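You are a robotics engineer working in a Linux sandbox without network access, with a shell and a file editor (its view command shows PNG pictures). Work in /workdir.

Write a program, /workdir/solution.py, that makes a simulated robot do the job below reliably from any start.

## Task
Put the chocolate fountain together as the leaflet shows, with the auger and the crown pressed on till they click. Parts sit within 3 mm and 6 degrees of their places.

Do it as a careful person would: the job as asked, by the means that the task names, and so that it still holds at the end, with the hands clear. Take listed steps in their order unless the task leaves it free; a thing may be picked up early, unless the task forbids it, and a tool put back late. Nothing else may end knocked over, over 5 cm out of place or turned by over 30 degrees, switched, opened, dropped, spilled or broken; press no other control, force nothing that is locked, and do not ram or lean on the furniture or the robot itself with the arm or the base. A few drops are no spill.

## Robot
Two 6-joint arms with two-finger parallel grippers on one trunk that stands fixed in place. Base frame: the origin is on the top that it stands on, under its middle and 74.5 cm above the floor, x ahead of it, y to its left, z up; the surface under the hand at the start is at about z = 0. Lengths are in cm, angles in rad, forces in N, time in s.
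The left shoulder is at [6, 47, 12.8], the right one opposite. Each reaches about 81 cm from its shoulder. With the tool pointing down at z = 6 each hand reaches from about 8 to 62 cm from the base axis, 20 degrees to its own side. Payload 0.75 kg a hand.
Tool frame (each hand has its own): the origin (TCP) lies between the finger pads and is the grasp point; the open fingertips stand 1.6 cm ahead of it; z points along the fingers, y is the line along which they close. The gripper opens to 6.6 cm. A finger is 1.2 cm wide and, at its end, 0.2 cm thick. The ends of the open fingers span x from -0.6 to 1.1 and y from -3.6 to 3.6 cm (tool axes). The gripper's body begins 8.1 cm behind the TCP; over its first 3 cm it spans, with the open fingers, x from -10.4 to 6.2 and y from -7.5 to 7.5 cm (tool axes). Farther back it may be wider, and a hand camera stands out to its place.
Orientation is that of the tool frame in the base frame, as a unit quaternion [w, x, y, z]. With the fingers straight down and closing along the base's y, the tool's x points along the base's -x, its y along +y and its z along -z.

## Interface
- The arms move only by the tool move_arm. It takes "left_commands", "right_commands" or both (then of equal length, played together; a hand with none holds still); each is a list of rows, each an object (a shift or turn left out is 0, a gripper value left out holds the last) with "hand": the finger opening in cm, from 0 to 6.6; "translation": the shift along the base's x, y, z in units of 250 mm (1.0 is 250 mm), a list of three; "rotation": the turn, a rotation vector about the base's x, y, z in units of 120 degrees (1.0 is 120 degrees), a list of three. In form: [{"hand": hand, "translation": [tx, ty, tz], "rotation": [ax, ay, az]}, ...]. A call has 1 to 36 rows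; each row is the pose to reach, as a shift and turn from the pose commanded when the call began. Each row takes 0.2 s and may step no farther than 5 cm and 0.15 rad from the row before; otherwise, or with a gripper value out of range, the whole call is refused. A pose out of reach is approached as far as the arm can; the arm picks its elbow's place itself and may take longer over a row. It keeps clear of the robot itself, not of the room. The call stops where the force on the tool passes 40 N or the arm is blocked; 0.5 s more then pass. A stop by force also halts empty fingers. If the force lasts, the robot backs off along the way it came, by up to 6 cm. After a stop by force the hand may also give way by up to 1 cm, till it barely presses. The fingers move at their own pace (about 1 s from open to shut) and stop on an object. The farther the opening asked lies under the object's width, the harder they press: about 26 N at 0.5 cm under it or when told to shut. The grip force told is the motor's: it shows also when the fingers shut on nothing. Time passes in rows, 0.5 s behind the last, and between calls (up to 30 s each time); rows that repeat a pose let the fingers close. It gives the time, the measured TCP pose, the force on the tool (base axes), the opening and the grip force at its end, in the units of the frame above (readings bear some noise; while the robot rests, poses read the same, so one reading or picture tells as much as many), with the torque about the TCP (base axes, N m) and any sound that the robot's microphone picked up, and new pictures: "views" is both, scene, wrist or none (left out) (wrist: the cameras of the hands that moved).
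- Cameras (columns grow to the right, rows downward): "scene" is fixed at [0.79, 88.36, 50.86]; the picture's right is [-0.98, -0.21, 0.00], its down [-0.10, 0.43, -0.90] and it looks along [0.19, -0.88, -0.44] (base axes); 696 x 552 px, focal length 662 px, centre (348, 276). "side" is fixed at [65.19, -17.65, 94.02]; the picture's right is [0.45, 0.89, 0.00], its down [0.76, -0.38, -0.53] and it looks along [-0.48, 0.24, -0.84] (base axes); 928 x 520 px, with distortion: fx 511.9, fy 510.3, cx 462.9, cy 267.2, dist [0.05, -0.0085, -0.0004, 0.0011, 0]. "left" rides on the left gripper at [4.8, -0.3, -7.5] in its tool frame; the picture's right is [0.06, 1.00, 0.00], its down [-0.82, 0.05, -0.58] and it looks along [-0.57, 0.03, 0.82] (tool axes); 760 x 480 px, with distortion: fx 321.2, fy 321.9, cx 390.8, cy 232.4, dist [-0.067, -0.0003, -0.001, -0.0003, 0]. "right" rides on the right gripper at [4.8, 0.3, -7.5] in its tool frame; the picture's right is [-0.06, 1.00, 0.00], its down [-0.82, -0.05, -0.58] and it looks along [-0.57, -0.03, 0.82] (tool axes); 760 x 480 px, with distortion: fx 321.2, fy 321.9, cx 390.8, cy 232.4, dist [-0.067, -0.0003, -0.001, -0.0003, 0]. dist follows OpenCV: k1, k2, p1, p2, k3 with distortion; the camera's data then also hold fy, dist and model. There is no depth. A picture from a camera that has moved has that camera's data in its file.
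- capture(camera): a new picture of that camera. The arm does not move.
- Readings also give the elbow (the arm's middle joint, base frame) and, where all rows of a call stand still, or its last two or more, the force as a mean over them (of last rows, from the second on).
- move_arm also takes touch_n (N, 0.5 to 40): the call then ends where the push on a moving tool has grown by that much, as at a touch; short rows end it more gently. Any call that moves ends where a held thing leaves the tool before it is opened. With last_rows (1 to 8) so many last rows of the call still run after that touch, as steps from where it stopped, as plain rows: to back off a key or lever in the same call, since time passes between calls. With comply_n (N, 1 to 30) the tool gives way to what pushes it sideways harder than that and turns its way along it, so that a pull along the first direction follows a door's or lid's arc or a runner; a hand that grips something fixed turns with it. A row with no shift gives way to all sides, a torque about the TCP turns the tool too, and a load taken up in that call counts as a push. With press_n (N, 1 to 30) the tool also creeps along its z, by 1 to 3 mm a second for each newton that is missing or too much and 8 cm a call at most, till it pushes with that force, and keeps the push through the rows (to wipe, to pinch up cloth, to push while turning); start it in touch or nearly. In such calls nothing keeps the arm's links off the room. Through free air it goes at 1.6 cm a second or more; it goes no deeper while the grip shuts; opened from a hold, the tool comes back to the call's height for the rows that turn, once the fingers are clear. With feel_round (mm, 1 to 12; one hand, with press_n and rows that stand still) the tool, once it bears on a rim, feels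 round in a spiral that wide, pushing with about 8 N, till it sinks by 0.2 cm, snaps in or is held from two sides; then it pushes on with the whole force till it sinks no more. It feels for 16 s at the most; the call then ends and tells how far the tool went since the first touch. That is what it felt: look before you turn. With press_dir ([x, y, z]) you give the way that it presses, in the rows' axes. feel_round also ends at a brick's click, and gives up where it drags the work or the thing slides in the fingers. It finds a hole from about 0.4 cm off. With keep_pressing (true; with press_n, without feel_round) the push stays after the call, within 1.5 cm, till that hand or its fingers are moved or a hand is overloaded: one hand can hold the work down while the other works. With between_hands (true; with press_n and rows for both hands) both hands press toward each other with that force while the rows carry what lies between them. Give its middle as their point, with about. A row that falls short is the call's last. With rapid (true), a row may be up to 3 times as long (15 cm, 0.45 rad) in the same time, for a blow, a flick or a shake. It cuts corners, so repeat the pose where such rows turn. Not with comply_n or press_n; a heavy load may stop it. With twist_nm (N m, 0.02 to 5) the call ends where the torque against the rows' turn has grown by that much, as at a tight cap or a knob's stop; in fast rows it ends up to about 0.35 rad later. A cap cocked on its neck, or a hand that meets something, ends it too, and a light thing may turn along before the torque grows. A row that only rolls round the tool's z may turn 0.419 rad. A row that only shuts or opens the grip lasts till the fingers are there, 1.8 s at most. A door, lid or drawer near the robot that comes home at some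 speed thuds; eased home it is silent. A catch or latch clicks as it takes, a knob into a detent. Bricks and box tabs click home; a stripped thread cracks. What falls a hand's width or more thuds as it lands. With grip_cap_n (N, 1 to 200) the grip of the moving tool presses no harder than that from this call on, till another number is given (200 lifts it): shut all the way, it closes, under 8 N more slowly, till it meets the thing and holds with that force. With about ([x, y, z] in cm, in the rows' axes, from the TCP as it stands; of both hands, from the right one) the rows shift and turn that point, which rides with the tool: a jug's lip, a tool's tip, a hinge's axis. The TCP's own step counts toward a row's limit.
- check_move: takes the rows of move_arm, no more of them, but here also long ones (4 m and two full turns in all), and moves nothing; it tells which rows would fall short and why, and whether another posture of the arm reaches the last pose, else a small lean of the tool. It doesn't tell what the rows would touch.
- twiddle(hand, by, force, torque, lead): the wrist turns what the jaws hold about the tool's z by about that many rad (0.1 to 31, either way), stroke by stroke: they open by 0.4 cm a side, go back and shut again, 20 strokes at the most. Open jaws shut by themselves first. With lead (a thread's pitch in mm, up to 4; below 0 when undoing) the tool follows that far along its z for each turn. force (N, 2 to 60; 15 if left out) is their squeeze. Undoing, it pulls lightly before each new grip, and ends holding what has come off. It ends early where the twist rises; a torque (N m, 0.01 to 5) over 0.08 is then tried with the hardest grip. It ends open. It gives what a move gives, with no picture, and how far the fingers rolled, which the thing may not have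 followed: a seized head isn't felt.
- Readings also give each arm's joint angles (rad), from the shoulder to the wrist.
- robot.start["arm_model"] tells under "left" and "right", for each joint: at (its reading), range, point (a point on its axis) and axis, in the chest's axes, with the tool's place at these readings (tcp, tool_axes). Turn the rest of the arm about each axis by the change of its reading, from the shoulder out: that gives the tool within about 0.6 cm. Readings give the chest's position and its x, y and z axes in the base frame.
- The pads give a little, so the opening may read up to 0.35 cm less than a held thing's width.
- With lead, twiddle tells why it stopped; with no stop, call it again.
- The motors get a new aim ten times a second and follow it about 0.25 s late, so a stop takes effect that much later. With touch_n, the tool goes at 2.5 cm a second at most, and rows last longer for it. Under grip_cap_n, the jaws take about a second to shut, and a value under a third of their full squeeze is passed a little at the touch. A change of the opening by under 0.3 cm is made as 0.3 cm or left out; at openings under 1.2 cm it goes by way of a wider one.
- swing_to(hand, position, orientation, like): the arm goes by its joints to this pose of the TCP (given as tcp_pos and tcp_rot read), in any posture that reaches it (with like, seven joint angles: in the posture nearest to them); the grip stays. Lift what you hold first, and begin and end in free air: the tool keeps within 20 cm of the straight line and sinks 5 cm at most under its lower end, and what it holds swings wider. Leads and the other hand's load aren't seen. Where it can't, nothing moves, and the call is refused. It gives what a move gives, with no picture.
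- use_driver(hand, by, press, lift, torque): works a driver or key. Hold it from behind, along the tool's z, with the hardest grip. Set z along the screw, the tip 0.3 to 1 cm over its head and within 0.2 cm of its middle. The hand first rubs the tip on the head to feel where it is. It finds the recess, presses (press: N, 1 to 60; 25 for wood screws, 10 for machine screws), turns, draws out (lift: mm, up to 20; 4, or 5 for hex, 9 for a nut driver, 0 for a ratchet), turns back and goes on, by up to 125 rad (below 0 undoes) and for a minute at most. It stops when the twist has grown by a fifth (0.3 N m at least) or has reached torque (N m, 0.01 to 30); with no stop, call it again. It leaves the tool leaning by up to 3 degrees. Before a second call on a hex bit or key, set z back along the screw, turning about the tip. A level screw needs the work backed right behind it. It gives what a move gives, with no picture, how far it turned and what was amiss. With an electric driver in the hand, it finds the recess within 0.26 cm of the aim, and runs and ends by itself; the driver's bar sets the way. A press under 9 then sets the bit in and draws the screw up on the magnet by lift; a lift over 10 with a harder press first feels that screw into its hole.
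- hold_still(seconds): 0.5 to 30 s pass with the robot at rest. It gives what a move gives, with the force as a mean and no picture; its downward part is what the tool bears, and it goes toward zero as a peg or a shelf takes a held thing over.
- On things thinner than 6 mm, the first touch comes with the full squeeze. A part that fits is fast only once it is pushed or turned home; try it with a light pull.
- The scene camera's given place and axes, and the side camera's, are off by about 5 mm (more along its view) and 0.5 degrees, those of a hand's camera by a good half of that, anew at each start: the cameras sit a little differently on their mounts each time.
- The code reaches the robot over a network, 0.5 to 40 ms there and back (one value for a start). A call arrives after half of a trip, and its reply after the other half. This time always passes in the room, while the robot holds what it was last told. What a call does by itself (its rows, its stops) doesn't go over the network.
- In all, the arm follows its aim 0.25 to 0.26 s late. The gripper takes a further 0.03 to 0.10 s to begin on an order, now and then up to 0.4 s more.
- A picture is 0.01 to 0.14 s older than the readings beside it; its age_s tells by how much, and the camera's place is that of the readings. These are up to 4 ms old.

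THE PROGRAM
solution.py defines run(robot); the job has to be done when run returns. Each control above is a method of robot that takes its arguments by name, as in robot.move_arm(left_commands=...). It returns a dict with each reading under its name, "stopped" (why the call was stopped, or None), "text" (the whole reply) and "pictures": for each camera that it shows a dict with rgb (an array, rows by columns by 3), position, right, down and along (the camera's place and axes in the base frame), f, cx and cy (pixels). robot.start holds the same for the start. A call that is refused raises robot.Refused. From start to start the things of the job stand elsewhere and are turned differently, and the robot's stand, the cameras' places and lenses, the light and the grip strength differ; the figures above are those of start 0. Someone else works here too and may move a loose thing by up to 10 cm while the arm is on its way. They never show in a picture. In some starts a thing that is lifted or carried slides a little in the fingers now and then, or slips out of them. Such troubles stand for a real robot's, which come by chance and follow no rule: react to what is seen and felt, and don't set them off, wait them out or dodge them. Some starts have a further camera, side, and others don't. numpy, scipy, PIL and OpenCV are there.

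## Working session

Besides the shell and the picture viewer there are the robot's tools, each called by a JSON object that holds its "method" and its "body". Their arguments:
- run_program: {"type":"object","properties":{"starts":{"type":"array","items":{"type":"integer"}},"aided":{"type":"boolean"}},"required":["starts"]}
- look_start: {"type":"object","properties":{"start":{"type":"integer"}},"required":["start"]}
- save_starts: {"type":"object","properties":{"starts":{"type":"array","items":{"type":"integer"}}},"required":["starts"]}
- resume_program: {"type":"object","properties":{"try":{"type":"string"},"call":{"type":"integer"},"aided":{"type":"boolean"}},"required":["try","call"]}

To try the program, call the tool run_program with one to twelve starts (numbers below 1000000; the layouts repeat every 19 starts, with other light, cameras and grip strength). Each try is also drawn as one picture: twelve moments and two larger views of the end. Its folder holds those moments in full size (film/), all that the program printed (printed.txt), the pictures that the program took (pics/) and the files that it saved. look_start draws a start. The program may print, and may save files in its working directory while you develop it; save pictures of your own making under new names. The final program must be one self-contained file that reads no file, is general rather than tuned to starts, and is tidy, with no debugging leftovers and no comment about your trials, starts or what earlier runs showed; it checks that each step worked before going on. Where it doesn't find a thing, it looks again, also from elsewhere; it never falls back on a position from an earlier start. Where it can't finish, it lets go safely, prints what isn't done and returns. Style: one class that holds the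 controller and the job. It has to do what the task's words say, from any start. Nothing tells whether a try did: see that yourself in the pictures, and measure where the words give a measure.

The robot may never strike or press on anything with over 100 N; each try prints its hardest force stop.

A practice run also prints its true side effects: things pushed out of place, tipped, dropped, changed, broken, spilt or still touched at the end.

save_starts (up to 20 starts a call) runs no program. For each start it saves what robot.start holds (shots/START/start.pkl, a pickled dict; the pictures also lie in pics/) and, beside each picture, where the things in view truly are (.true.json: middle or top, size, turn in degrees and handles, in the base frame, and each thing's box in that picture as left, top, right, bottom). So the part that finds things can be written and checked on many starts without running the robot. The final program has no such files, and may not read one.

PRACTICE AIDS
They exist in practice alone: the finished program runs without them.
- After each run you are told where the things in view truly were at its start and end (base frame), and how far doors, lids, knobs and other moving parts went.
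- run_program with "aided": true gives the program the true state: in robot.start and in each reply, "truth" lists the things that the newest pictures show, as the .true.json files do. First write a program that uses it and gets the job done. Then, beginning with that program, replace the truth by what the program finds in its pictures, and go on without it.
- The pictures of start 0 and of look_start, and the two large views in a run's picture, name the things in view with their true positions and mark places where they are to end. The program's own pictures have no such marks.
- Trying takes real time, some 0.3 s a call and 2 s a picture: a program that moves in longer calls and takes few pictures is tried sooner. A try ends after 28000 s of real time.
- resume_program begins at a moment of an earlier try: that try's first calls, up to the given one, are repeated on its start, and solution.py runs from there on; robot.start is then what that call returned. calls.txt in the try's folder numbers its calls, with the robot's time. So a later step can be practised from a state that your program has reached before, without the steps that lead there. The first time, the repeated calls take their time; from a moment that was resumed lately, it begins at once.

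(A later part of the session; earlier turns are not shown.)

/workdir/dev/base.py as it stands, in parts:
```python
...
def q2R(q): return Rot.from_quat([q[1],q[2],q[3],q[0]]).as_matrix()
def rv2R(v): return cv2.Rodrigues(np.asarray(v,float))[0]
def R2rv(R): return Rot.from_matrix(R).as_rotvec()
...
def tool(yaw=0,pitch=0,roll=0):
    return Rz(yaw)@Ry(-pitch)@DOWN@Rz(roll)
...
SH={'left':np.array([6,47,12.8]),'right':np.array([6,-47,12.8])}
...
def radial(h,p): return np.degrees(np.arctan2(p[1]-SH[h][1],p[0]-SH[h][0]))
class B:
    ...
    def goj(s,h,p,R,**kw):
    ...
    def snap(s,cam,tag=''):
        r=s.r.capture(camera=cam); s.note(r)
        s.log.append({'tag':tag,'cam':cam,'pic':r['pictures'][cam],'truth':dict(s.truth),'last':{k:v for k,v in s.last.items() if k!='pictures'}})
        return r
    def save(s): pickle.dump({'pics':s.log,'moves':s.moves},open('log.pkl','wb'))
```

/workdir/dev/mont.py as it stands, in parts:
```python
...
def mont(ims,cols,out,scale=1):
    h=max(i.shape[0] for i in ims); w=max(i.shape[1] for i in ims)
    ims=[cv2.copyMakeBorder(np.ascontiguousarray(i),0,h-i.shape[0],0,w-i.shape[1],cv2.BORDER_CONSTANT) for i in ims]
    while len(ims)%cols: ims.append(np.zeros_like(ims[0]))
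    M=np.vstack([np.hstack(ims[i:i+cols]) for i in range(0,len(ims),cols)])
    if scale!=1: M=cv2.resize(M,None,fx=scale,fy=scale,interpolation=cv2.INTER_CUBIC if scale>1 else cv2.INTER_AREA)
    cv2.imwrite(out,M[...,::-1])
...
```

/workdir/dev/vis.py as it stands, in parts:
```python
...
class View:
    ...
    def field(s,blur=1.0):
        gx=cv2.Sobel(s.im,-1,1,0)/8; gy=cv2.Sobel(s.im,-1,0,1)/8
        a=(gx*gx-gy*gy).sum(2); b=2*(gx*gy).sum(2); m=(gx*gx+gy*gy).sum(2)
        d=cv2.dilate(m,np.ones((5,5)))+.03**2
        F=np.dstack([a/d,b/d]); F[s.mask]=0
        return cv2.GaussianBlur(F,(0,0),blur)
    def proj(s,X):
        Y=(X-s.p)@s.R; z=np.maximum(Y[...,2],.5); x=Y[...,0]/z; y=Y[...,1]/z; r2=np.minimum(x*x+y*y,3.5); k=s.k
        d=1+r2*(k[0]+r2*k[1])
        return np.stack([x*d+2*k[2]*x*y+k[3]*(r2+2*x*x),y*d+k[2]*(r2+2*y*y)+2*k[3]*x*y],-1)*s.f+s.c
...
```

View /workdir/v/a.png

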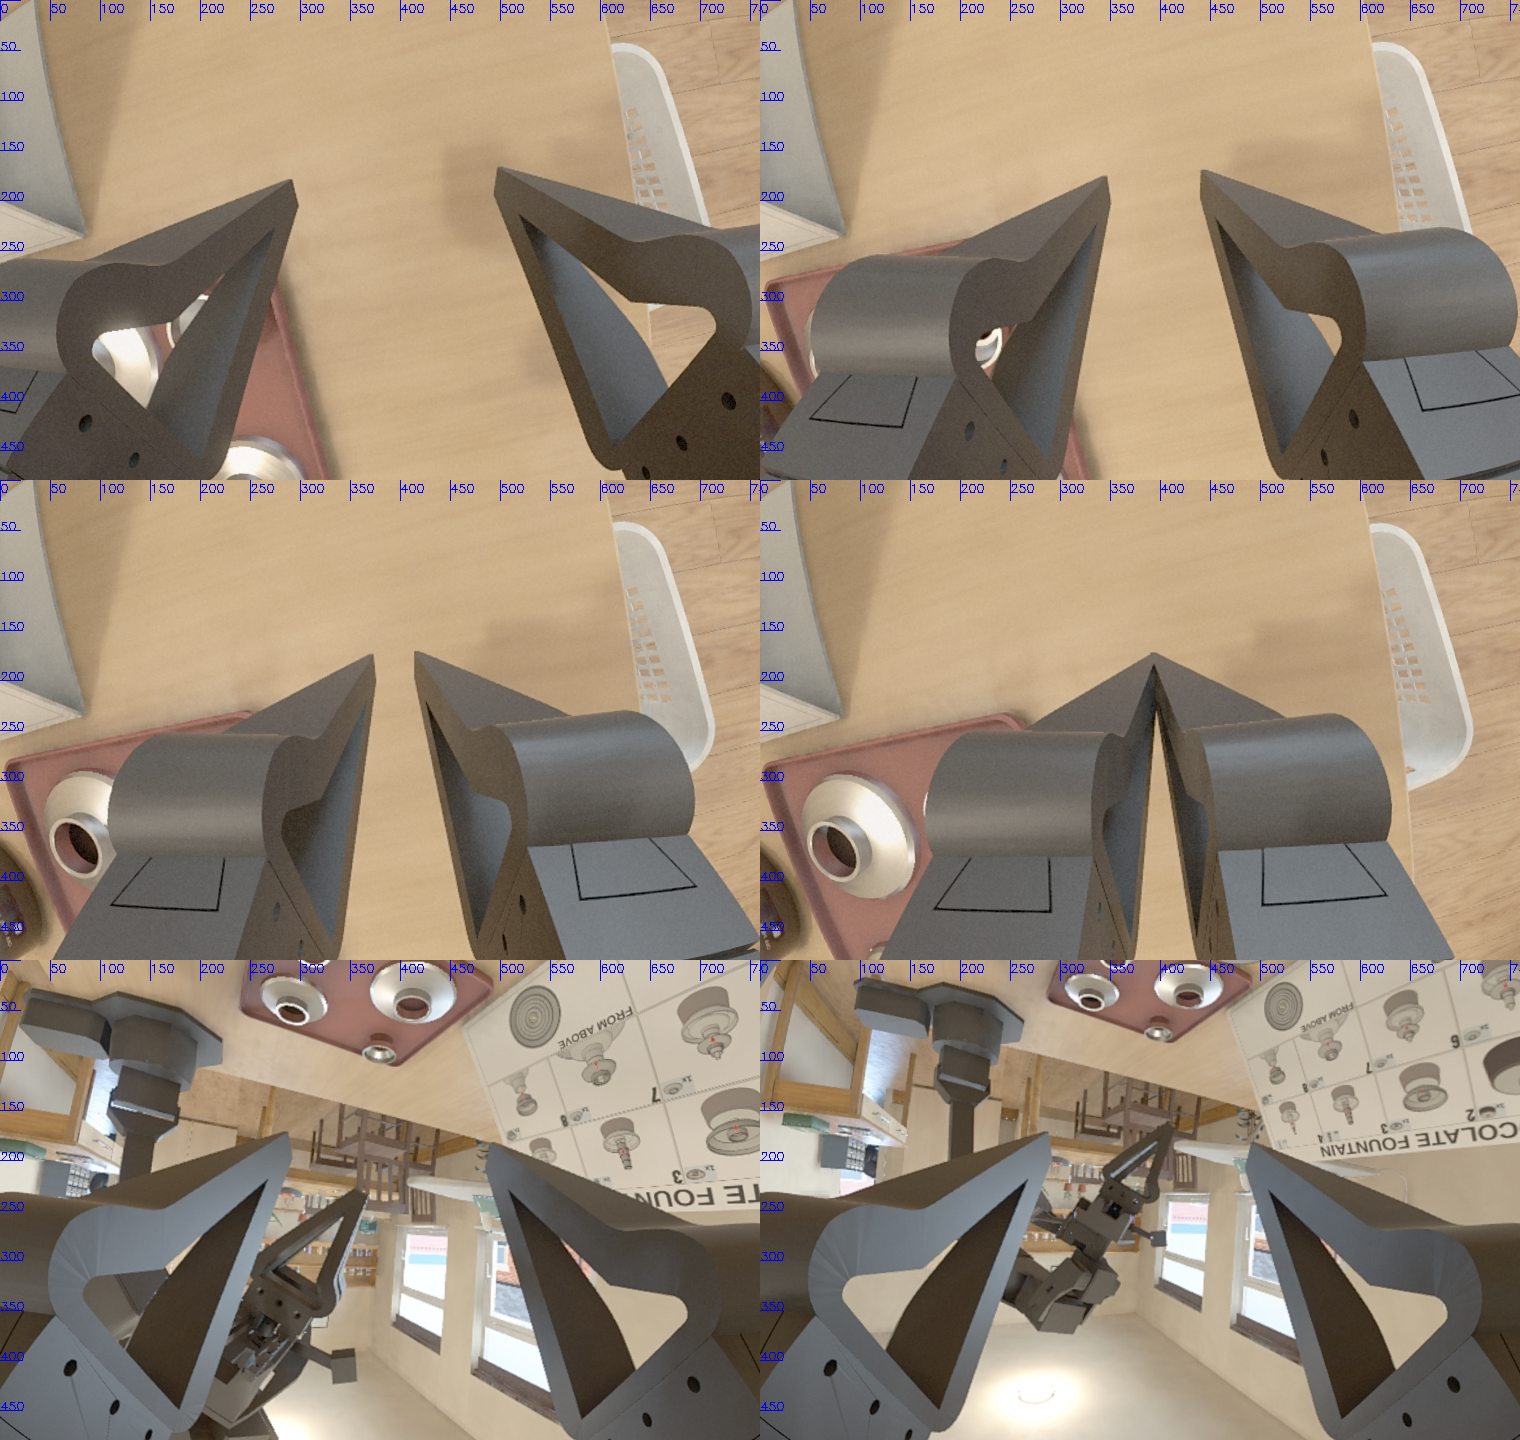

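```bash
cd /workdir/dev; cat > t8.py <<'E'
from vis import *
from scipy.optimize import least_squares
Rs={'left':[],'right':[]};Ps={'left':[],'right':[]}
for s in range(20):
    st=pickle.load(open(f'../shots/{s}/start.pkl','rb'))
    for h in Rs:
        c=st['pictures'][h]; Rm=q2R(st[h+'_tcp_rot']); Rs[h].append(R2rv(Rm.T@np.array([c['right'],c['down'],c['along']]).T)); Ps[h].append(Rm.T@(c['position']-st[h+'_tcp_pos']))
for h in Rs: print(h,np.mean(Rs[h],0).round(4).tolist(),np.degrees(np.std(Rs[h],0)),np.mean(Ps[h],0),np.std(Ps[h],0))
L=pickle.load(open('../runs/005_start0/log.pkl','rb'))['pics']
v=View(L[0]['pic']); v.R=rv2R(np.mean(Rs['right'],0)); 
O={'A':[(6.61,292,179,498,166),(3.01,347,176,441,170),(1.29,373,174,415,171)],
'B':[(6.61,298,205,494,193),(3.01,350,202,440,198),(1.29,376,200,415,198)],
'C':[(6.61,222,461,588,449),(3.01,296,463,509,453),(1.29,340,465,467,455)],
'bi':[(6.61,57,335,752,298),(3.01,189,328,606,310),(1.29,262,325,529,313)],
'bo':[(3.01,50,335,757,305),(1.29,108,333,696,310),(0,165,332,632,315)],
'ti':[(6.61,122,263,678,236),(3.01,240,258,555,242),(1.29,295,255,495,246)],
'to':[(3.01,115,256,688,228),(1.29,160,253,627,231),(0,215,251,570,234)],
'neck':[(6.61,165,266,635,241),(3.01,268,262,525,248),(1.29,320,259,470,251)],
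'hole':[(6.61,274,228,519,213),(3.01,336,224,456,218),(1.29,366,222,426,220)],
'waisto':[(3.01,57,373,746,347),(1.29,115,374,685,356),(0,172,376,624,361)],
'waisti':[(6.61,67,376,744,345),(3.01,196,376,603,362),(1.29,267,377,527,368)],
'footo':[(1.29,57,478,758,470),(0,122,478,692,474)],
}
K=list(O)
def f(x):
    v.p=np.array([4.8,x[0],-7.5]); r=[]
    for i,k in enumerate(K):
        a=x[1+3*i:4+3*i]
        for w,*o in O[k]: r+=list((v.proj(np.array([[a[0],-w/2-a[1],a[2]],[a[0],w/2+a[1],a[2]]])).ravel()-o))
    return r
R=least_squares(f,np.r_[.3,np.tile([1,0,-2],len(K))]); print('camy',R.x[0],'rms',np.std(R.fun))
for i,k in enumerate(K): print(k,R.x[1+3*i:4+3*i])
E
python3 t8.py
```

```text
left [-0.4902, -0.4614, 1.4592] [0.07 0.1  0.07] [ 4.77 -0.28 -7.46] [0.06 0.05 0.01]
right [-0.4686, -0.4978, 1.5745] [0.06 0.08 0.08] [ 4.76  0.31 -7.46] [0.09 0.11 0.03]
camy 0.1379134510068954 rms 2.416380392731768
A [0.45 0.02 1.99]
B [-0.49  0.01  1.92]
C [-3.    0.74 -4.9 ]
bi [ 2.06  0.79 -5.28]
bo [ 2.19  2.45 -5.46]
ti [ 2.06  0.72 -4.05]
to [ 2.46  2.23 -4.39]
neck [ 1.6   0.54 -3.58]
hole [-0.16  0.2   0.11]
waisto [ 1.81  2.37 -5.72]
waisti [ 1.54  0.79 -5.56]
footo [ 1.86  2.31 -6.81]
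```

```bash
cd /workdir/dev; cat > t9.py <<'E'
from ba import *
L=pickle.load(open('../runs/003_start0/log.pkl','rb'))['pics']
out,M=pickle.load(open('poses3b.pkl','rb'))
V=[]
for i in (32,33,34,23,24):
    e=L[i]; v=View(e['pic']); v.mask=M[e['cam']]; v.p,v.R=out[i]; v.F=v.field(.8); V.append(v)
def helix(x,z0=2,z1=12):
    z=np.arange(z0,z1,.04); a=x[1]+(z-7)/x[0]*2*np.pi
    return np.c_[23.5+x[3]+x[5]*(z-7)+x[2]*np.cos(a),19.5+x[4]+x[6]*(z-7)+x[2]*np.sin(a),z+.4],a
def score(x):
    X,a=helix(x); s=0
    for v in V:
        uv=v.proj(X); t=np.gradient(uv,axis=0); t/=np.linalg.norm(t,axis=1)[:,None]; e=v.p-X[0]
        ok=np.cos(a-np.arctan2(e[1],e[0]))>-.2
        F=cv2.remap(v.F,uv[None,:,0].astype(np.float32),uv[None,:,1].astype(np.float32),1)[0]
        s+=(F[:,0]*(t[:,1]**2-t[:,0]**2)-2*F[:,1]*t[:,0]*t[:,1])[ok].mean()
    return -s/len(V)
from scipy.optimize import minimize
G=sorted((score([p,a,1.15,0,0,0,0]),p,a) for p in np.arange(1.7,2.2,.02) for a in np.arange(0,6.28,.2))
print(G[:3]); x0=np.array([G[0][1],G[0][2],1.15,0,0,0,0])
r=minimize(score,x0,method='Nelder-Mead',options={'initial_simplex':np.vstack([x0,x0+np.diag([.02,.1,.03,.05,.05,.01,.01])])}); print(r.fun,r.x.round(3).tolist())
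ims=[]
for v in V[1:4]:
    X,a=helix(r.x,1.4,12.8); uv=v.proj(np.vstack([X,[[23.5,19.5,16],[23.5,19.5,0]]])); c=(uv.max(0)+uv.min(0))/2; k=760/np.ptp(uv[:,1])
    A=np.array([[k,0,200-k*c[0]],[0,k,400-k*c[1]]]); im=cv2.warpAffine(v.rgb,A,(400,800),flags=cv2.INTER_CUBIC); im=(255*(im/255.)**.75).astype(np.uint8)
    for p in uv[::2]*k+A[:,2]: cv2.circle(im,tuple((p*16).round().astype(int)),14,(0,255,0),-1,cv2.LINE_AA,4)
    ims.append(im[::-1,::-1])
mont(ims,3,'../v/a.png')
E
python3 t9.py
```

```text
[(np.float64(-0.31904440115698485), np.float64(1.86), np.float64(4.2)), (np.float64(-0.3137930252089215), np.float64(1.8800000000000001), np.float64(4.2)), (np.float64(-0.30708583993141975), np.float64(1.84), np.float64(4.4))]
-0.3587846169940486 [1.847, 4.282, 1.142, 0.028, -0.057, 0.006, -0.003]
```

View /workdir/v/a.png

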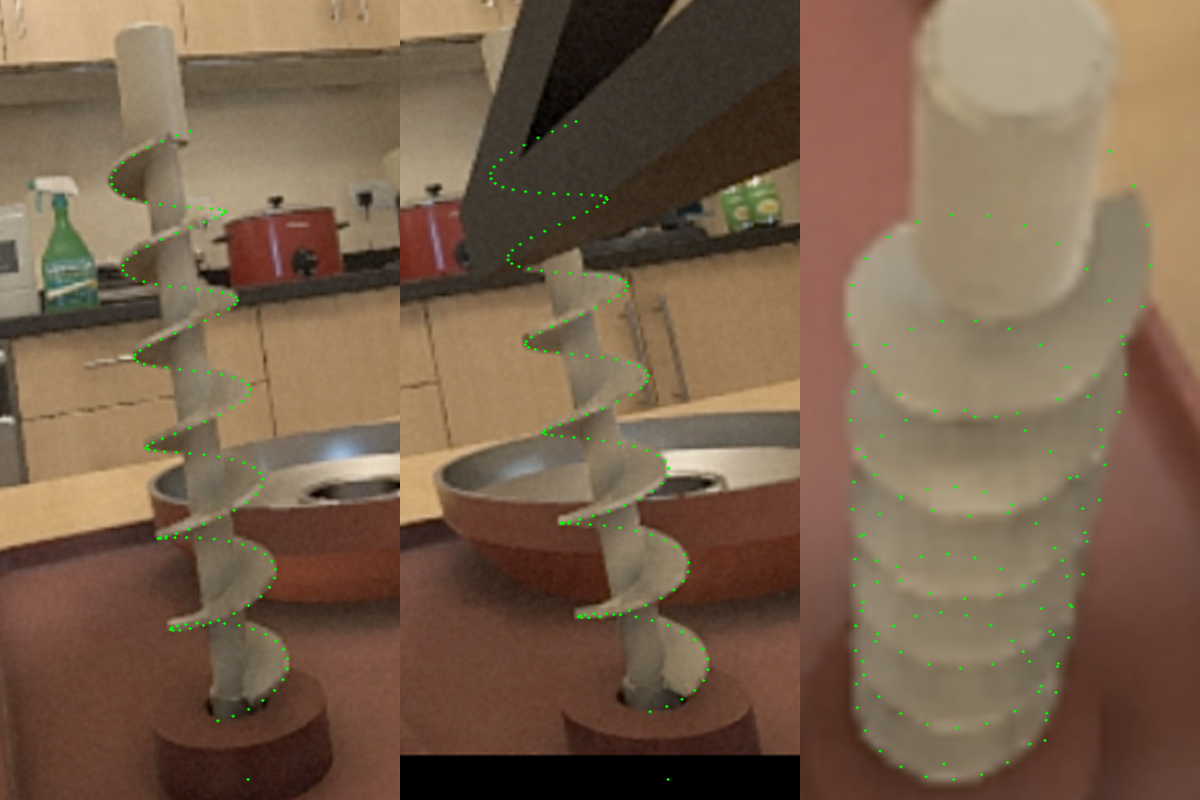

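```bash
cd /workdir; cat > dev/e5.py <<'E'
def run(robot):
    b=B(robot); b.verbose=False
    try: main(b)
    finally: b.save()
def main(b):
    def pose(h,az,r,z,pitch,off=15):
        s=-1 if h=='left' else 1
        return SH[h]*[1,1,0]+[r*np.cos(np.radians(az)),s*r*np.sin(np.radians(az)),z],tool(s*(az-off),pitch,180)
    for h in('left','right'):
        p=b.cmd[h][0]; az=abs(radial(h,p)); q,_=pose(h,az,30,30,0)
        b.goj(h,q,b.cmd[h][1])
    for h in('left','right'):
        for az,r,z,pitch in [(45,34,30,30),(62,46,30,35),(80,24,32,25),(35,28,32,30)]:
            b.goj(h,*pose(h,az,r,z,pitch),hold=2); b.snap(h,'o')
E
cat dev/base.py dev/e5.py > solution.py
```

```text
(no output)
```

{"method": "run_program", "body": {"starts": [1,3,4,5,6,9,10,15], "aided": true}}

```text
start 1: the program ran to its end; ended at 32 s after 20 calls; force stops 0; side effects: none; picture: runs/006_start1/film.png
truly, at the start (base frame, cm): chocolate fountain base middle [25.6, -7.1, 3.8], turned 28.0 degrees; fountain bowl middle [35.0, 19.9, 2.1], turned -91.0 degrees; fountain tower middle [22.7, 26.4, 7.0], turned -57.0 degrees; large tier middle [38.0, -26.0, 1.7], turned -90.0 degrees; middle tier middle [25.2, -36.0, 1.7], turned -90.0 degrees; small tier middle [24.5, -24.5, 1.7], turned -90.0 degrees; auger middle [22.3, 11.2, 8.0], turned -91.0 degrees; fountain crown middle [42.6, -37.2, 1.8], turned -132.0 degrees; parts tray middle [32.0, -30.5, 0.8], turned -90.0 degrees; parts tray middle [30.9, 18.0, 0.8], turned -91.0 degrees; leaflet middle [60.8, -13.0, 13.3], turned -90.0 degrees
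truly, at the end (base frame, cm): chocolate fountain base middle [25.6, -7.1, 3.8], turned 28.0 degrees; fountain bowl middle [35.0, 19.9, 2.1], turned -91.0 degrees; fountain tower middle [22.7, 26.4, 7.0], turned -57.0 degrees; large tier middle [38.0, -26.0, 1.7], turned -90.0 degrees; middle tier middle [25.2, -36.0, 1.7], turned -90.0 degrees; small tier middle [24.5, -24.5, 1.7], turned -90.0 degrees; auger middle [22.3, 11.2, 8.0], turned -91.0 degrees; fountain crown middle [42.6, -37.2, 1.8], turned -132.0 degrees; parts tray middle [32.0, -30.5, 0.8], turned -90.0 degrees; parts tray middle [30.9, 18.0, 0.8], turned -91.0 degrees; leaflet middle [60.8, -13.0, 13.3], turned -90.0 degrees

start 3: the program ran to its end; ended at 31 s after 20 calls; force stops 0; side effects: none; picture: runs/006_start3/film.png
truly, at the start (base frame, cm): chocolate fountain base middle [33.3, 2.7, 3.8], turned 103.0 degrees; fountain bowl middle [35.7, 29.3, 2.1], turned -93.0 degrees; fountain tower middle [16.8, 38.1, 6.6], turned -109.0 degrees; large tier middle [38.2, -15.7, 1.7], turned -92.0 degrees; middle tier middle [25.1, -25.3, 1.7], turned -92.0 degrees; small tier middle [26.5, -14.1, 1.7], turned 0.0 degrees; auger middle [22.8, 21.0, 8.0], turned -93.0 degrees; fountain crown middle [42.4, -26.4, 1.8], turned 99.0 degrees; parts tray middle [31.6, 27.5, 0.8], turned -93.0 degrees; leaflet middle [57.5, 3.0, 13.3], turned -90.0 degrees; parts tray middle [32.0, -20.0, 0.8], turned -92.0 degrees
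truly, at the end (base frame, cm): chocolate fountain base middle [33.3, 2.7, 3.8], turned 103.0 degrees; fountain bowl middle [35.7, 29.3, 2.1], turned -93.0 degrees; fountain tower middle [16.8, 38.1, 6.6], turned -109.0 degrees; large tier middle [38.2, -15.7, 1.7], turned -92.0 degrees; middle tier middle [25.1, -25.3, 1.7], turned -92.0 degrees; small tier middle [26.5, -14.1, 1.7], turned 0.0 degrees; auger middle [22.8, 21.0, 8.0], turned -93.0 degrees; fountain crown middle [42.4, -26.4, 1.8], turned 99.0 degrees; parts tray middle [31.6, 27.5, 0.8], turned -93.0 degrees; parts tray middle [32.0, -20.0, 0.8], turned -92.0 degrees

start 4: the program ran to its end; ended at 31 s after 20 calls; force stops 0; side effects: none; picture: runs/006_start4/film.png
truly, at the start (base frame, cm): chocolate fountain base middle [33.8, -6.8, 3.8], turned 99.0 degrees; fountain bowl middle [36.3, 17.9, 2.1], turned -91.0 degrees; fountain tower middle [11.8, 24.7, 6.6], turned -96.0 degrees; large tier middle [37.1, -27.6, 1.7], turned -85.0 degrees; middle tier middle [25.2, -38.6, 1.7], turned -85.0 degrees; small tier middle [23.6, -27.2, 1.7], turned -85.0 degrees; auger middle [23.7, 9.2, 8.0], turned -91.0 degrees; fountain crown middle [38.6, -39.0, 1.8], turned -85.0 degrees; parts tray middle [32.3, 16.0, 0.8], turned -91.0 degrees; parts tray middle [31.5, -32.6, 0.8], turned -85.0 degrees; leaflet middle [58.9, -15.3, 13.3], turned -89.0 degrees
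truly, at the end (base frame, cm): chocolate fountain base middle [33.8, -6.8, 3.8], turned 99.0 degrees; fountain bowl middle [36.3, 17.9, 2.1], turned -91.0 degrees; fountain tower middle [11.8, 24.7, 6.6], turned -96.0 degrees; large tier middle [37.1, -27.6, 1.7], turned -85.0 degrees; middle tier middle [25.2, -38.6, 1.7], turned -85.0 degrees; small tier middle [23.6, -27.2, 1.7], turned -85.0 degrees; auger middle [23.7, 9.2, 8.0], turned -91.0 degrees; fountain crown middle [38.6, -39.0, 1.8], turned -85.0 degrees; parts tray middle [31.5, -32.6, 0.8], turned -85.0 degrees; parts tray middle [32.3, 16.0, 0.8], turned -91.0 degrees; leaflet middle [58.9, -15.3, 13.3], turned -89.0 degrees

start 5: the program ran to its end; ended at 31 s after 20 calls; force stops 0; side effects: none; picture: runs/006_start5/film.png
truly, at the start (base frame, cm): chocolate fountain base middle [33.8, 4.5, 3.8], turned 86.0 degrees; fountain bowl middle [36.0, 28.5, 2.1], turned -90.0 degrees; fountain tower middle [12.4, 30.0, 6.6], turned 60.0 degrees; large tier middle [37.5, -13.4, 1.7], turned -88.0 degrees; middle tier middle [25.1, -24.0, 1.7], turned -88.0 degrees; small tier middle [23.9, -12.5, 1.7], turned -88.0 degrees; auger middle [23.5, 19.5, 8.0], turned -90.0 degrees; fountain crown middle [34.4, -27.4, 1.8], turned -1.0 degrees; parts tray middle [31.7, -18.2, 0.8], turned -88.0 degrees; leaflet middle [57.5, 3.0, 13.3], turned -90.0 degrees; parts tray middle [32.0, 26.5, 0.8], turned -90.0 degrees
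truly, at the end (base frame, cm): chocolate fountain base middle [33.8, 4.5, 3.8], turned 86.0 degrees; fountain bowl middle [36.0, 28.5, 2.1], turned -90.0 degrees; fountain tower middle [12.4, 30.0, 6.6], turned 60.0 degrees; large tier middle [37.5, -13.4, 1.7], turned -88.0 degrees; middle tier middle [25.1, -24.0, 1.7], turned -88.0 degrees; small tier middle [23.9, -12.5, 1.7], turned -88.0 degrees; auger middle [23.5, 19.5, 8.0], turned -90.0 degrees; fountain crown middle [34.4, -27.4, 1.8], turned -1.0 degrees; parts tray middle [32.0, 26.5, 0.8], turned -90.0 degrees; parts tray middle [31.7, -18.2, 0.8], turned -88.0 degrees

start 6: the program ran to its end; ended at 31 s after 20 calls; force stops 0; side effects: none; picture: runs/006_start6/film.png
truly, at the start (base frame, cm): chocolate fountain base middle [24.0, -6.4, 3.8], turned 81.0 degrees; fountain bowl middle [36.5, 21.6, 2.1], turned -91.0 degrees; fountain tower middle [13.4, 22.5, 6.6], turned -82.0 degrees; large tier middle [38.1, -27.6, 1.7], turned -95.0 degrees; middle tier middle [24.6, -36.6, 1.7], turned -95.0 degrees; small tier middle [24.8, -25.1, 1.7], turned -95.0 degrees; auger middle [23.8, 12.9, 8.0], turned -91.0 degrees; fountain crown middle [40.8, -38.9, 1.8], turned 146.0 degrees; parts tray middle [32.4, 19.7, 0.8], turned -91.0 degrees; parts tray middle [31.8, -31.6, 0.8], turned -95.0 degrees; leaflet middle [61.4, -15.1, 13.3], turned -91.0 degrees
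truly, at the end (base frame, cm): chocolate fountain base middle [24.0, -6.4, 3.8], turned 81.0 degrees; fountain bowl middle [36.5, 21.6, 2.1], turned -91.0 degrees; fountain tower middle [13.4, 22.5, 6.6], turned -82.0 degrees; large tier middle [38.1, -27.6, 1.7], turned -95.0 degrees; middle tier middle [24.6, -36.6, 1.7], turned -95.0 degrees; small tier middle [24.8, -25.1, 1.7], turned -95.0 degrees; auger middle [23.8, 12.9, 8.0], turned -91.0 degrees; fountain crown middle [40.8, -38.9, 1.8], turned 146.0 degrees; parts tray middle [31.8, -31.6, 0.8], turned -95.0 degrees; parts tray middle [32.4, 19.7, 0.8], turned -91.0 degrees; leaflet middle [61.4, -15.1, 13.3], turned -91.0 degrees

start 9: the program ran to its end; ended at 31 s after 20 calls; force stops 0; side effects: none; picture: runs/006_start9/film.png
truly, at the start (base frame, cm): chocolate fountain base middle [32.4, 8.6, 3.8], turned 18.0 degrees; fountain bowl middle [35.8, 36.3, 2.1], turned 108.0 degrees; fountain tower middle [21.6, 41.2, 7.0], turned -78.0 degrees; large tier middle [38.0, -11.0, 1.7], turned -90.0 degrees; middle tier middle [25.2, -21.0, 1.7], turned -90.0 degrees; small tier middle [22.6, -9.4, 1.7], turned 22.0 degrees; auger middle [23.5, 24.5, 8.0], turned -90.0 degrees; fountain crown middle [40.6, -24.0, 1.8], turned 87.0 degrees; parts tray middle [32.0, 31.5, 0.8], turned -90.0 degrees; parts tray middle [32.0, -15.5, 0.8], turned -90.0 degrees
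truly, at the end (base frame, cm): chocolate fountain base middle [32.4, 8.6, 3.8], turned 18.0 degrees; fountain bowl middle [35.8, 36.3, 2.1], turned 108.0 degrees; fountain tower middle [21.6, 41.2, 7.0], turned -78.0 degrees; large tier middle [38.0, -11.0, 1.7], turned -90.0 degrees; middle tier middle [25.2, -21.0, 1.7], turned -90.0 degrees; small tier middle [22.6, -9.4, 1.7], turned 22.0 degrees; auger middle [23.5, 24.5, 8.0], turned -90.0 degrees; fountain crown middle [40.6, -24.0, 1.8], turned 87.0 degrees; parts tray middle [32.0, 31.5, 0.8], turned -90.0 degrees; parts tray middle [32.0, -15.5, 0.8], turned -90.0 degrees; leaflet middle [57.3, 8.2, 13.3], turned -90.0 degrees

start 10: the program ran to its end; ended at 31 s after 20 calls; force stops 0; side effects: none; picture: runs/006_start10/film.png
truly, at the start (base frame, cm): chocolate fountain base middle [26.2, 4.4, 3.8], turned -89.0 degrees; fountain bowl middle [31.0, 28.5, 2.1], turned -90.0 degrees; fountain tower middle [4.0, 30.4, 6.6], turned -50.0 degrees; large tier middle [32.7, -15.4, 1.7], turned -6.0 degrees; middle tier middle [20.2, -26.0, 1.7], turned -91.0 degrees; small tier middle [19.7, -14.5, 1.7], turned -91.0 degrees; auger middle [18.5, 19.5, 8.0], turned -90.0 degrees; fountain crown middle [33.1, -30.0, 1.8], turned -178.0 degrees; leaflet middle [52.5, 3.0, 13.3], turned -90.0 degrees; parts tray middle [27.1, -20.6, 0.8], turned -91.0 degrees; parts tray middle [27.0, 26.5, 0.8], turned -90.0 degrees
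truly, at the end (base frame, cm): chocolate fountain base middle [26.2, 4.4, 3.8], turned -89.0 degrees; fountain bowl middle [31.0, 28.5, 2.1], turned -90.0 degrees; fountain tower middle [4.0, 30.4, 6.6], turned -50.0 degrees; large tier middle [32.7, -15.4, 1.7], turned -6.0 degrees; middle tier middle [20.2, -26.0, 1.7], turned -91.0 degrees; small tier middle [19.7, -14.5, 1.7], turned -91.0 degrees; auger middle [18.5, 19.5, 8.0], turned -90.0 degrees; fountain crown middle [33.1, -30.0, 1.8], turned -178.0 degrees; parts tray middle [27.0, 26.5, 0.8], turned -90.0 degrees; parts tray middle [27.1, -20.6, 0.8], turned -91.0 degrees; leaflet middle [52.5, 3.0, 13.3], turned -90.0 degrees

start 15: the program ran to its end; ended at 31 s after 20 calls; force stops 0; side effects: none; picture: runs/006_start15/film.png
truly, at the start (base frame, cm): chocolate fountain base middle [34.7, -6.8, 3.8], turned 8.0 degrees; fountain bowl middle [36.2, 21.4, 2.1], turned -91.0 degrees; fountain tower middle [17.0, 31.7, 6.6], turned 70.0 degrees; large tier middle [37.2, -24.2, 1.7], turned -87.0 degrees; middle tier middle [25.4, -33.7, 1.7], turned -174.0 degrees; small tier middle [23.7, -23.4, 1.7], turned -87.0 degrees; auger middle [23.5, 12.7, 8.0], turned -91.0 degrees; fountain crown middle [42.2, -37.1, 1.8], turned -119.0 degrees; parts tray middle [32.2, 19.5, 0.8], turned -91.0 degrees; parts tray middle [31.5, -29.0, 0.8], turned -87.0 degrees; leaflet middle [58.5, -14.2, 13.3], turned -87.0 degrees; herb garden tank middle [28.8, -26.4, -13.3], turned 0.0 degrees; candle plinth middle [28.8, -13.9, -14.7], turned 0.0 degrees; parts tray middle [28.8, 6.9, -15.9], turned -90.0 degrees
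truly, at the end (base frame, cm): chocolate fountain base middle [34.7, -6.8, 3.8], turned 8.0 degrees; fountain bowl middle [36.2, 21.4, 2.1], turned -91.0 degrees; fountain tower middle [17.0, 31.7, 6.6], turned 70.0 degrees; large tier middle [37.2, -24.2, 1.7], turned -87.0 degrees; middle tier middle [25.4, -33.7, 1.7], turned -174.0 degrees; small tier middle [23.7, -23.4, 1.7], turned -87.0 degrees; auger middle [23.5, 12.7, 8.0], turned -91.0 degrees; fountain crown middle [42.2, -37.1, 1.8], turned -119.0 degrees; parts tray middle [31.5, -29.0, 0.8], turned -87.0 degrees; parts tray middle [32.2, 19.5, 0.8], turned -91.0 degrees; leaflet middle [58.5, -14.2, 13.3], turned -87.0 degrees
```

```bash
cd /workdir; ls; ls dev runs; cat dev/base.py
```

```text
dev
pics
runs
shots
solution.py
start0
v
dev:
ba.py
base.py
e1.py
e2.py
e3.py
e4.py
e5.py
kin.py
mont.py
poses3.pkl
poses3b.pkl
t1.py
t2.py
t3.py
t4.py
t5.py
t6.py
t7.py
t8.py
t9.py
vis.py

runs:
002_start0
003_start0
004_start0
004_start2
005_start0
006_start1
006_start10
006_start15
006_start3
006_start4
006_start5
006_start6
006_start9
import numpy as np, pickle, time, cv2
from scipy.spatial.transform import Rotation as Rot
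np.set_printoptions(precision=2,suppress=True,linewidth=220)
def q2R(q): return Rot.from_quat([q[1],q[2],q[3],q[0]]).as_matrix()
def rv2R(v): return cv2.Rodrigues(np.asarray(v,float))[0]
def R2rv(R): return Rot.from_matrix(R).as_rotvec()
DOWN=np.array([[-1,0,0],[0,1,0],[0,0,-1.]])
def Rz(a): return rv2R([0,0,np.radians(a)])
def Ry(a): return rv2R([0,np.radians(a),0])
def Rx(a): return rv2R([np.radians(a),0,0])
def tool(yaw=0,pitch=0,roll=0):
    return Rz(yaw)@Ry(-pitch)@DOWN@Rz(roll)
IDX=[0,1,3,4,5,6]
SH={'left':np.array([6,47,12.8]),'right':np.array([6,-47,12.8])}
SG={'left':np.array([-1,1,1,-1,1,-1.]),'right':np.ones(6)}
RNG=np.array([[-3.054,3.054],[-1.815,1.2217],[0.035,3.1067],[-3.054,3.054],[-1.8326,2.199],[-3.054,3.054]])
AX=np.array([[0,0,1],[0,1,0],[0,1,0],[0,0,1],[0,1,0],[0,0,1.]])
OFF=np.array([[0,0,0],[5.955,0,30],[0,0,20],[0,0,10],[0,0,10.47],[0,0,9.5]])
def fk(h,q,jac=False):
    R=np.eye(3); p=SH[h].copy(); A=[];P=[]
    for i in range(6):
        A.append(R@AX[i]);P.append(p); R=R@rv2R(AX[i]*q[i]); p=p+R@OFF[i]
    if not jac: return p,R
    A=np.array(A);P=np.array(P)
    return p,R,np.vstack([np.cross(A,p-P).T,A.T]),P
def ik(h,p,R):
    w=np.asarray(p)-19.97*R[:,2]-SH[h]; q1=np.arctan2(w[1],w[0]); r=np.hypot(w[0],w[1]); d=np.linalg.norm(w)
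    L1=np.hypot(5.955,30); a=np.arctan2(5.955,30)
    c=(d*d-L1*L1-900)/(60*L1)
    if abs(c)>0.985: return None
    e=np.arccos(c); q3=e+a; q2=np.arctan2(r,w[2])-np.arctan2(30*np.sin(e),L1+30*c)-a
    M=(rv2R([0,0,q1])@rv2R([0,q2+q3,0])).T@R
    q=np.array([q1,q2,q3,np.arctan2(M[1,2],M[0,2]),np.arccos(np.clip(M[2,2],-1,1)),np.arctan2(M[2,1],-M[2,0])])
    if (q<RNG[:,0]+.02).any() or (q>RNG[:,1]-.02).any(): return None
    return q
def radial(h,p): return np.degrees(np.arctan2(p[1]-SH[h][1],p[0]-SH[h][0]))
class B:
    def __init__(s,robot):
        s.r=robot; s.last=robot.start; s.log=[]; s.moves=[]; s.verbose=True
        s.cmd={h:s.pose(h) for h in('left','right')}
        s.truth={}; s.note(robot.start)
    def note(s,r):
        for t in r.get('truth') or []: s.truth[t['name']]=t
    def pose(s,h): return np.array(s.last[h+'_tcp_pos'],float),q2R(s.last[h+'_tcp_rot'])
    def q(s,h): return np.array(s.last[h+'_joint angles'])[IDX]*SG[h]
    def play(s,h,poses,hand=None,hold=1,**kw):
        poses=list(poses)+[poses[-1]]*hold
        while poses:
            p0,R0=s.cmd[h]; rows=[]
            while poses and len(rows)<36:
                p,R=poses[0]; rv=R2rv(R@R0.T)
                if np.linalg.norm(rv)>2.9: break
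                row={'translation':[float(x) for x in (p-p0)/25],'rotation':[float(x) for x in rv/np.radians(120)]}
                if hand is not None: row['hand']=hand
                rows.append(row); end=poses.pop(0)
            s.last=s.r.move_arm(**{h+'_commands':rows},**kw); s.note(s.last)
            s.cmd[h]=end
            s.moves.append({'h':h,'cmd':dict(s.cmd),'kw':kw,'last':{k:v for k,v in s.last.items() if k!='pictures'}})
            if s.last['stopped']:
                s.cmd[h]=s.pose(h); break
        pm,Rm=s.pose(h); p,R=end
        if s.verbose: print(h[0],'t',s.last['time'],'cmd',p,'err',(pm-p),'rerr',np.degrees(R2rv(Rm@R.T)).round(1),'F',s.last[h+'_wrist_force'],'w',s.last[h+'_gripper_width'],s.last[h+'_gripper_force'],s.last['stopped'] or '',s.q(h),s.extra())
        return s.last
    def extra(s):
        return ' | '.join(l for l in s.last['text'].split('\n') if not l.startswith(('time:','left_','right_','chest','left joints','right joints')))
    def go(s,h,p=None,R=None,step=3.,**kw):
        p0,R0=s.cmd[h]
        p=p0 if p is None else np.array(p,float); R=R0 if R is None else R
        assert ik(h,p,R) is not None,(h,p)
        rv=R2rv(R@R0.T); d=p-p0
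        n=int(max(1,np.ceil(np.linalg.norm(d)/step),np.ceil(np.linalg.norm(rv)/.12)))
        return s.play(h,[(p0+d*i/n,rv2R(rv*i/n)@R0) for i in range(1,n+1)],**kw)
    def goj(s,h,p,R,**kw):
        q1=ik(h,p,R); assert q1 is not None,(h,p)
        q0=ik(h,*s.cmd[h])
        if q0 is None: q0=s.q(h)
        n=1
        while True:
            P=[s.cmd[h]]+[fk(h,q0+(q1-q0)*i/n) for i in range(1,n+1)]
            if all(np.linalg.norm(a[0]-b[0])<3.5 and np.linalg.norm(R2rv(a[1]@b[1].T))<.14 for a,b in zip(P,P[1:])): break
            n+=1
        return s.play(h,P[1:],**kw)
    def snap(s,cam,tag=''):
        r=s.r.capture(camera=cam); s.note(r)
        s.log.append({'tag':tag,'cam':cam,'pic':r['pictures'][cam],'truth':dict(s.truth),'last':{k:v for k,v in s.last.items() if k!='pictures'}})
        return r
    def save(s): pickle.dump({'pics':s.log,'moves':s.moves},open('log.pkl','wb'))
```

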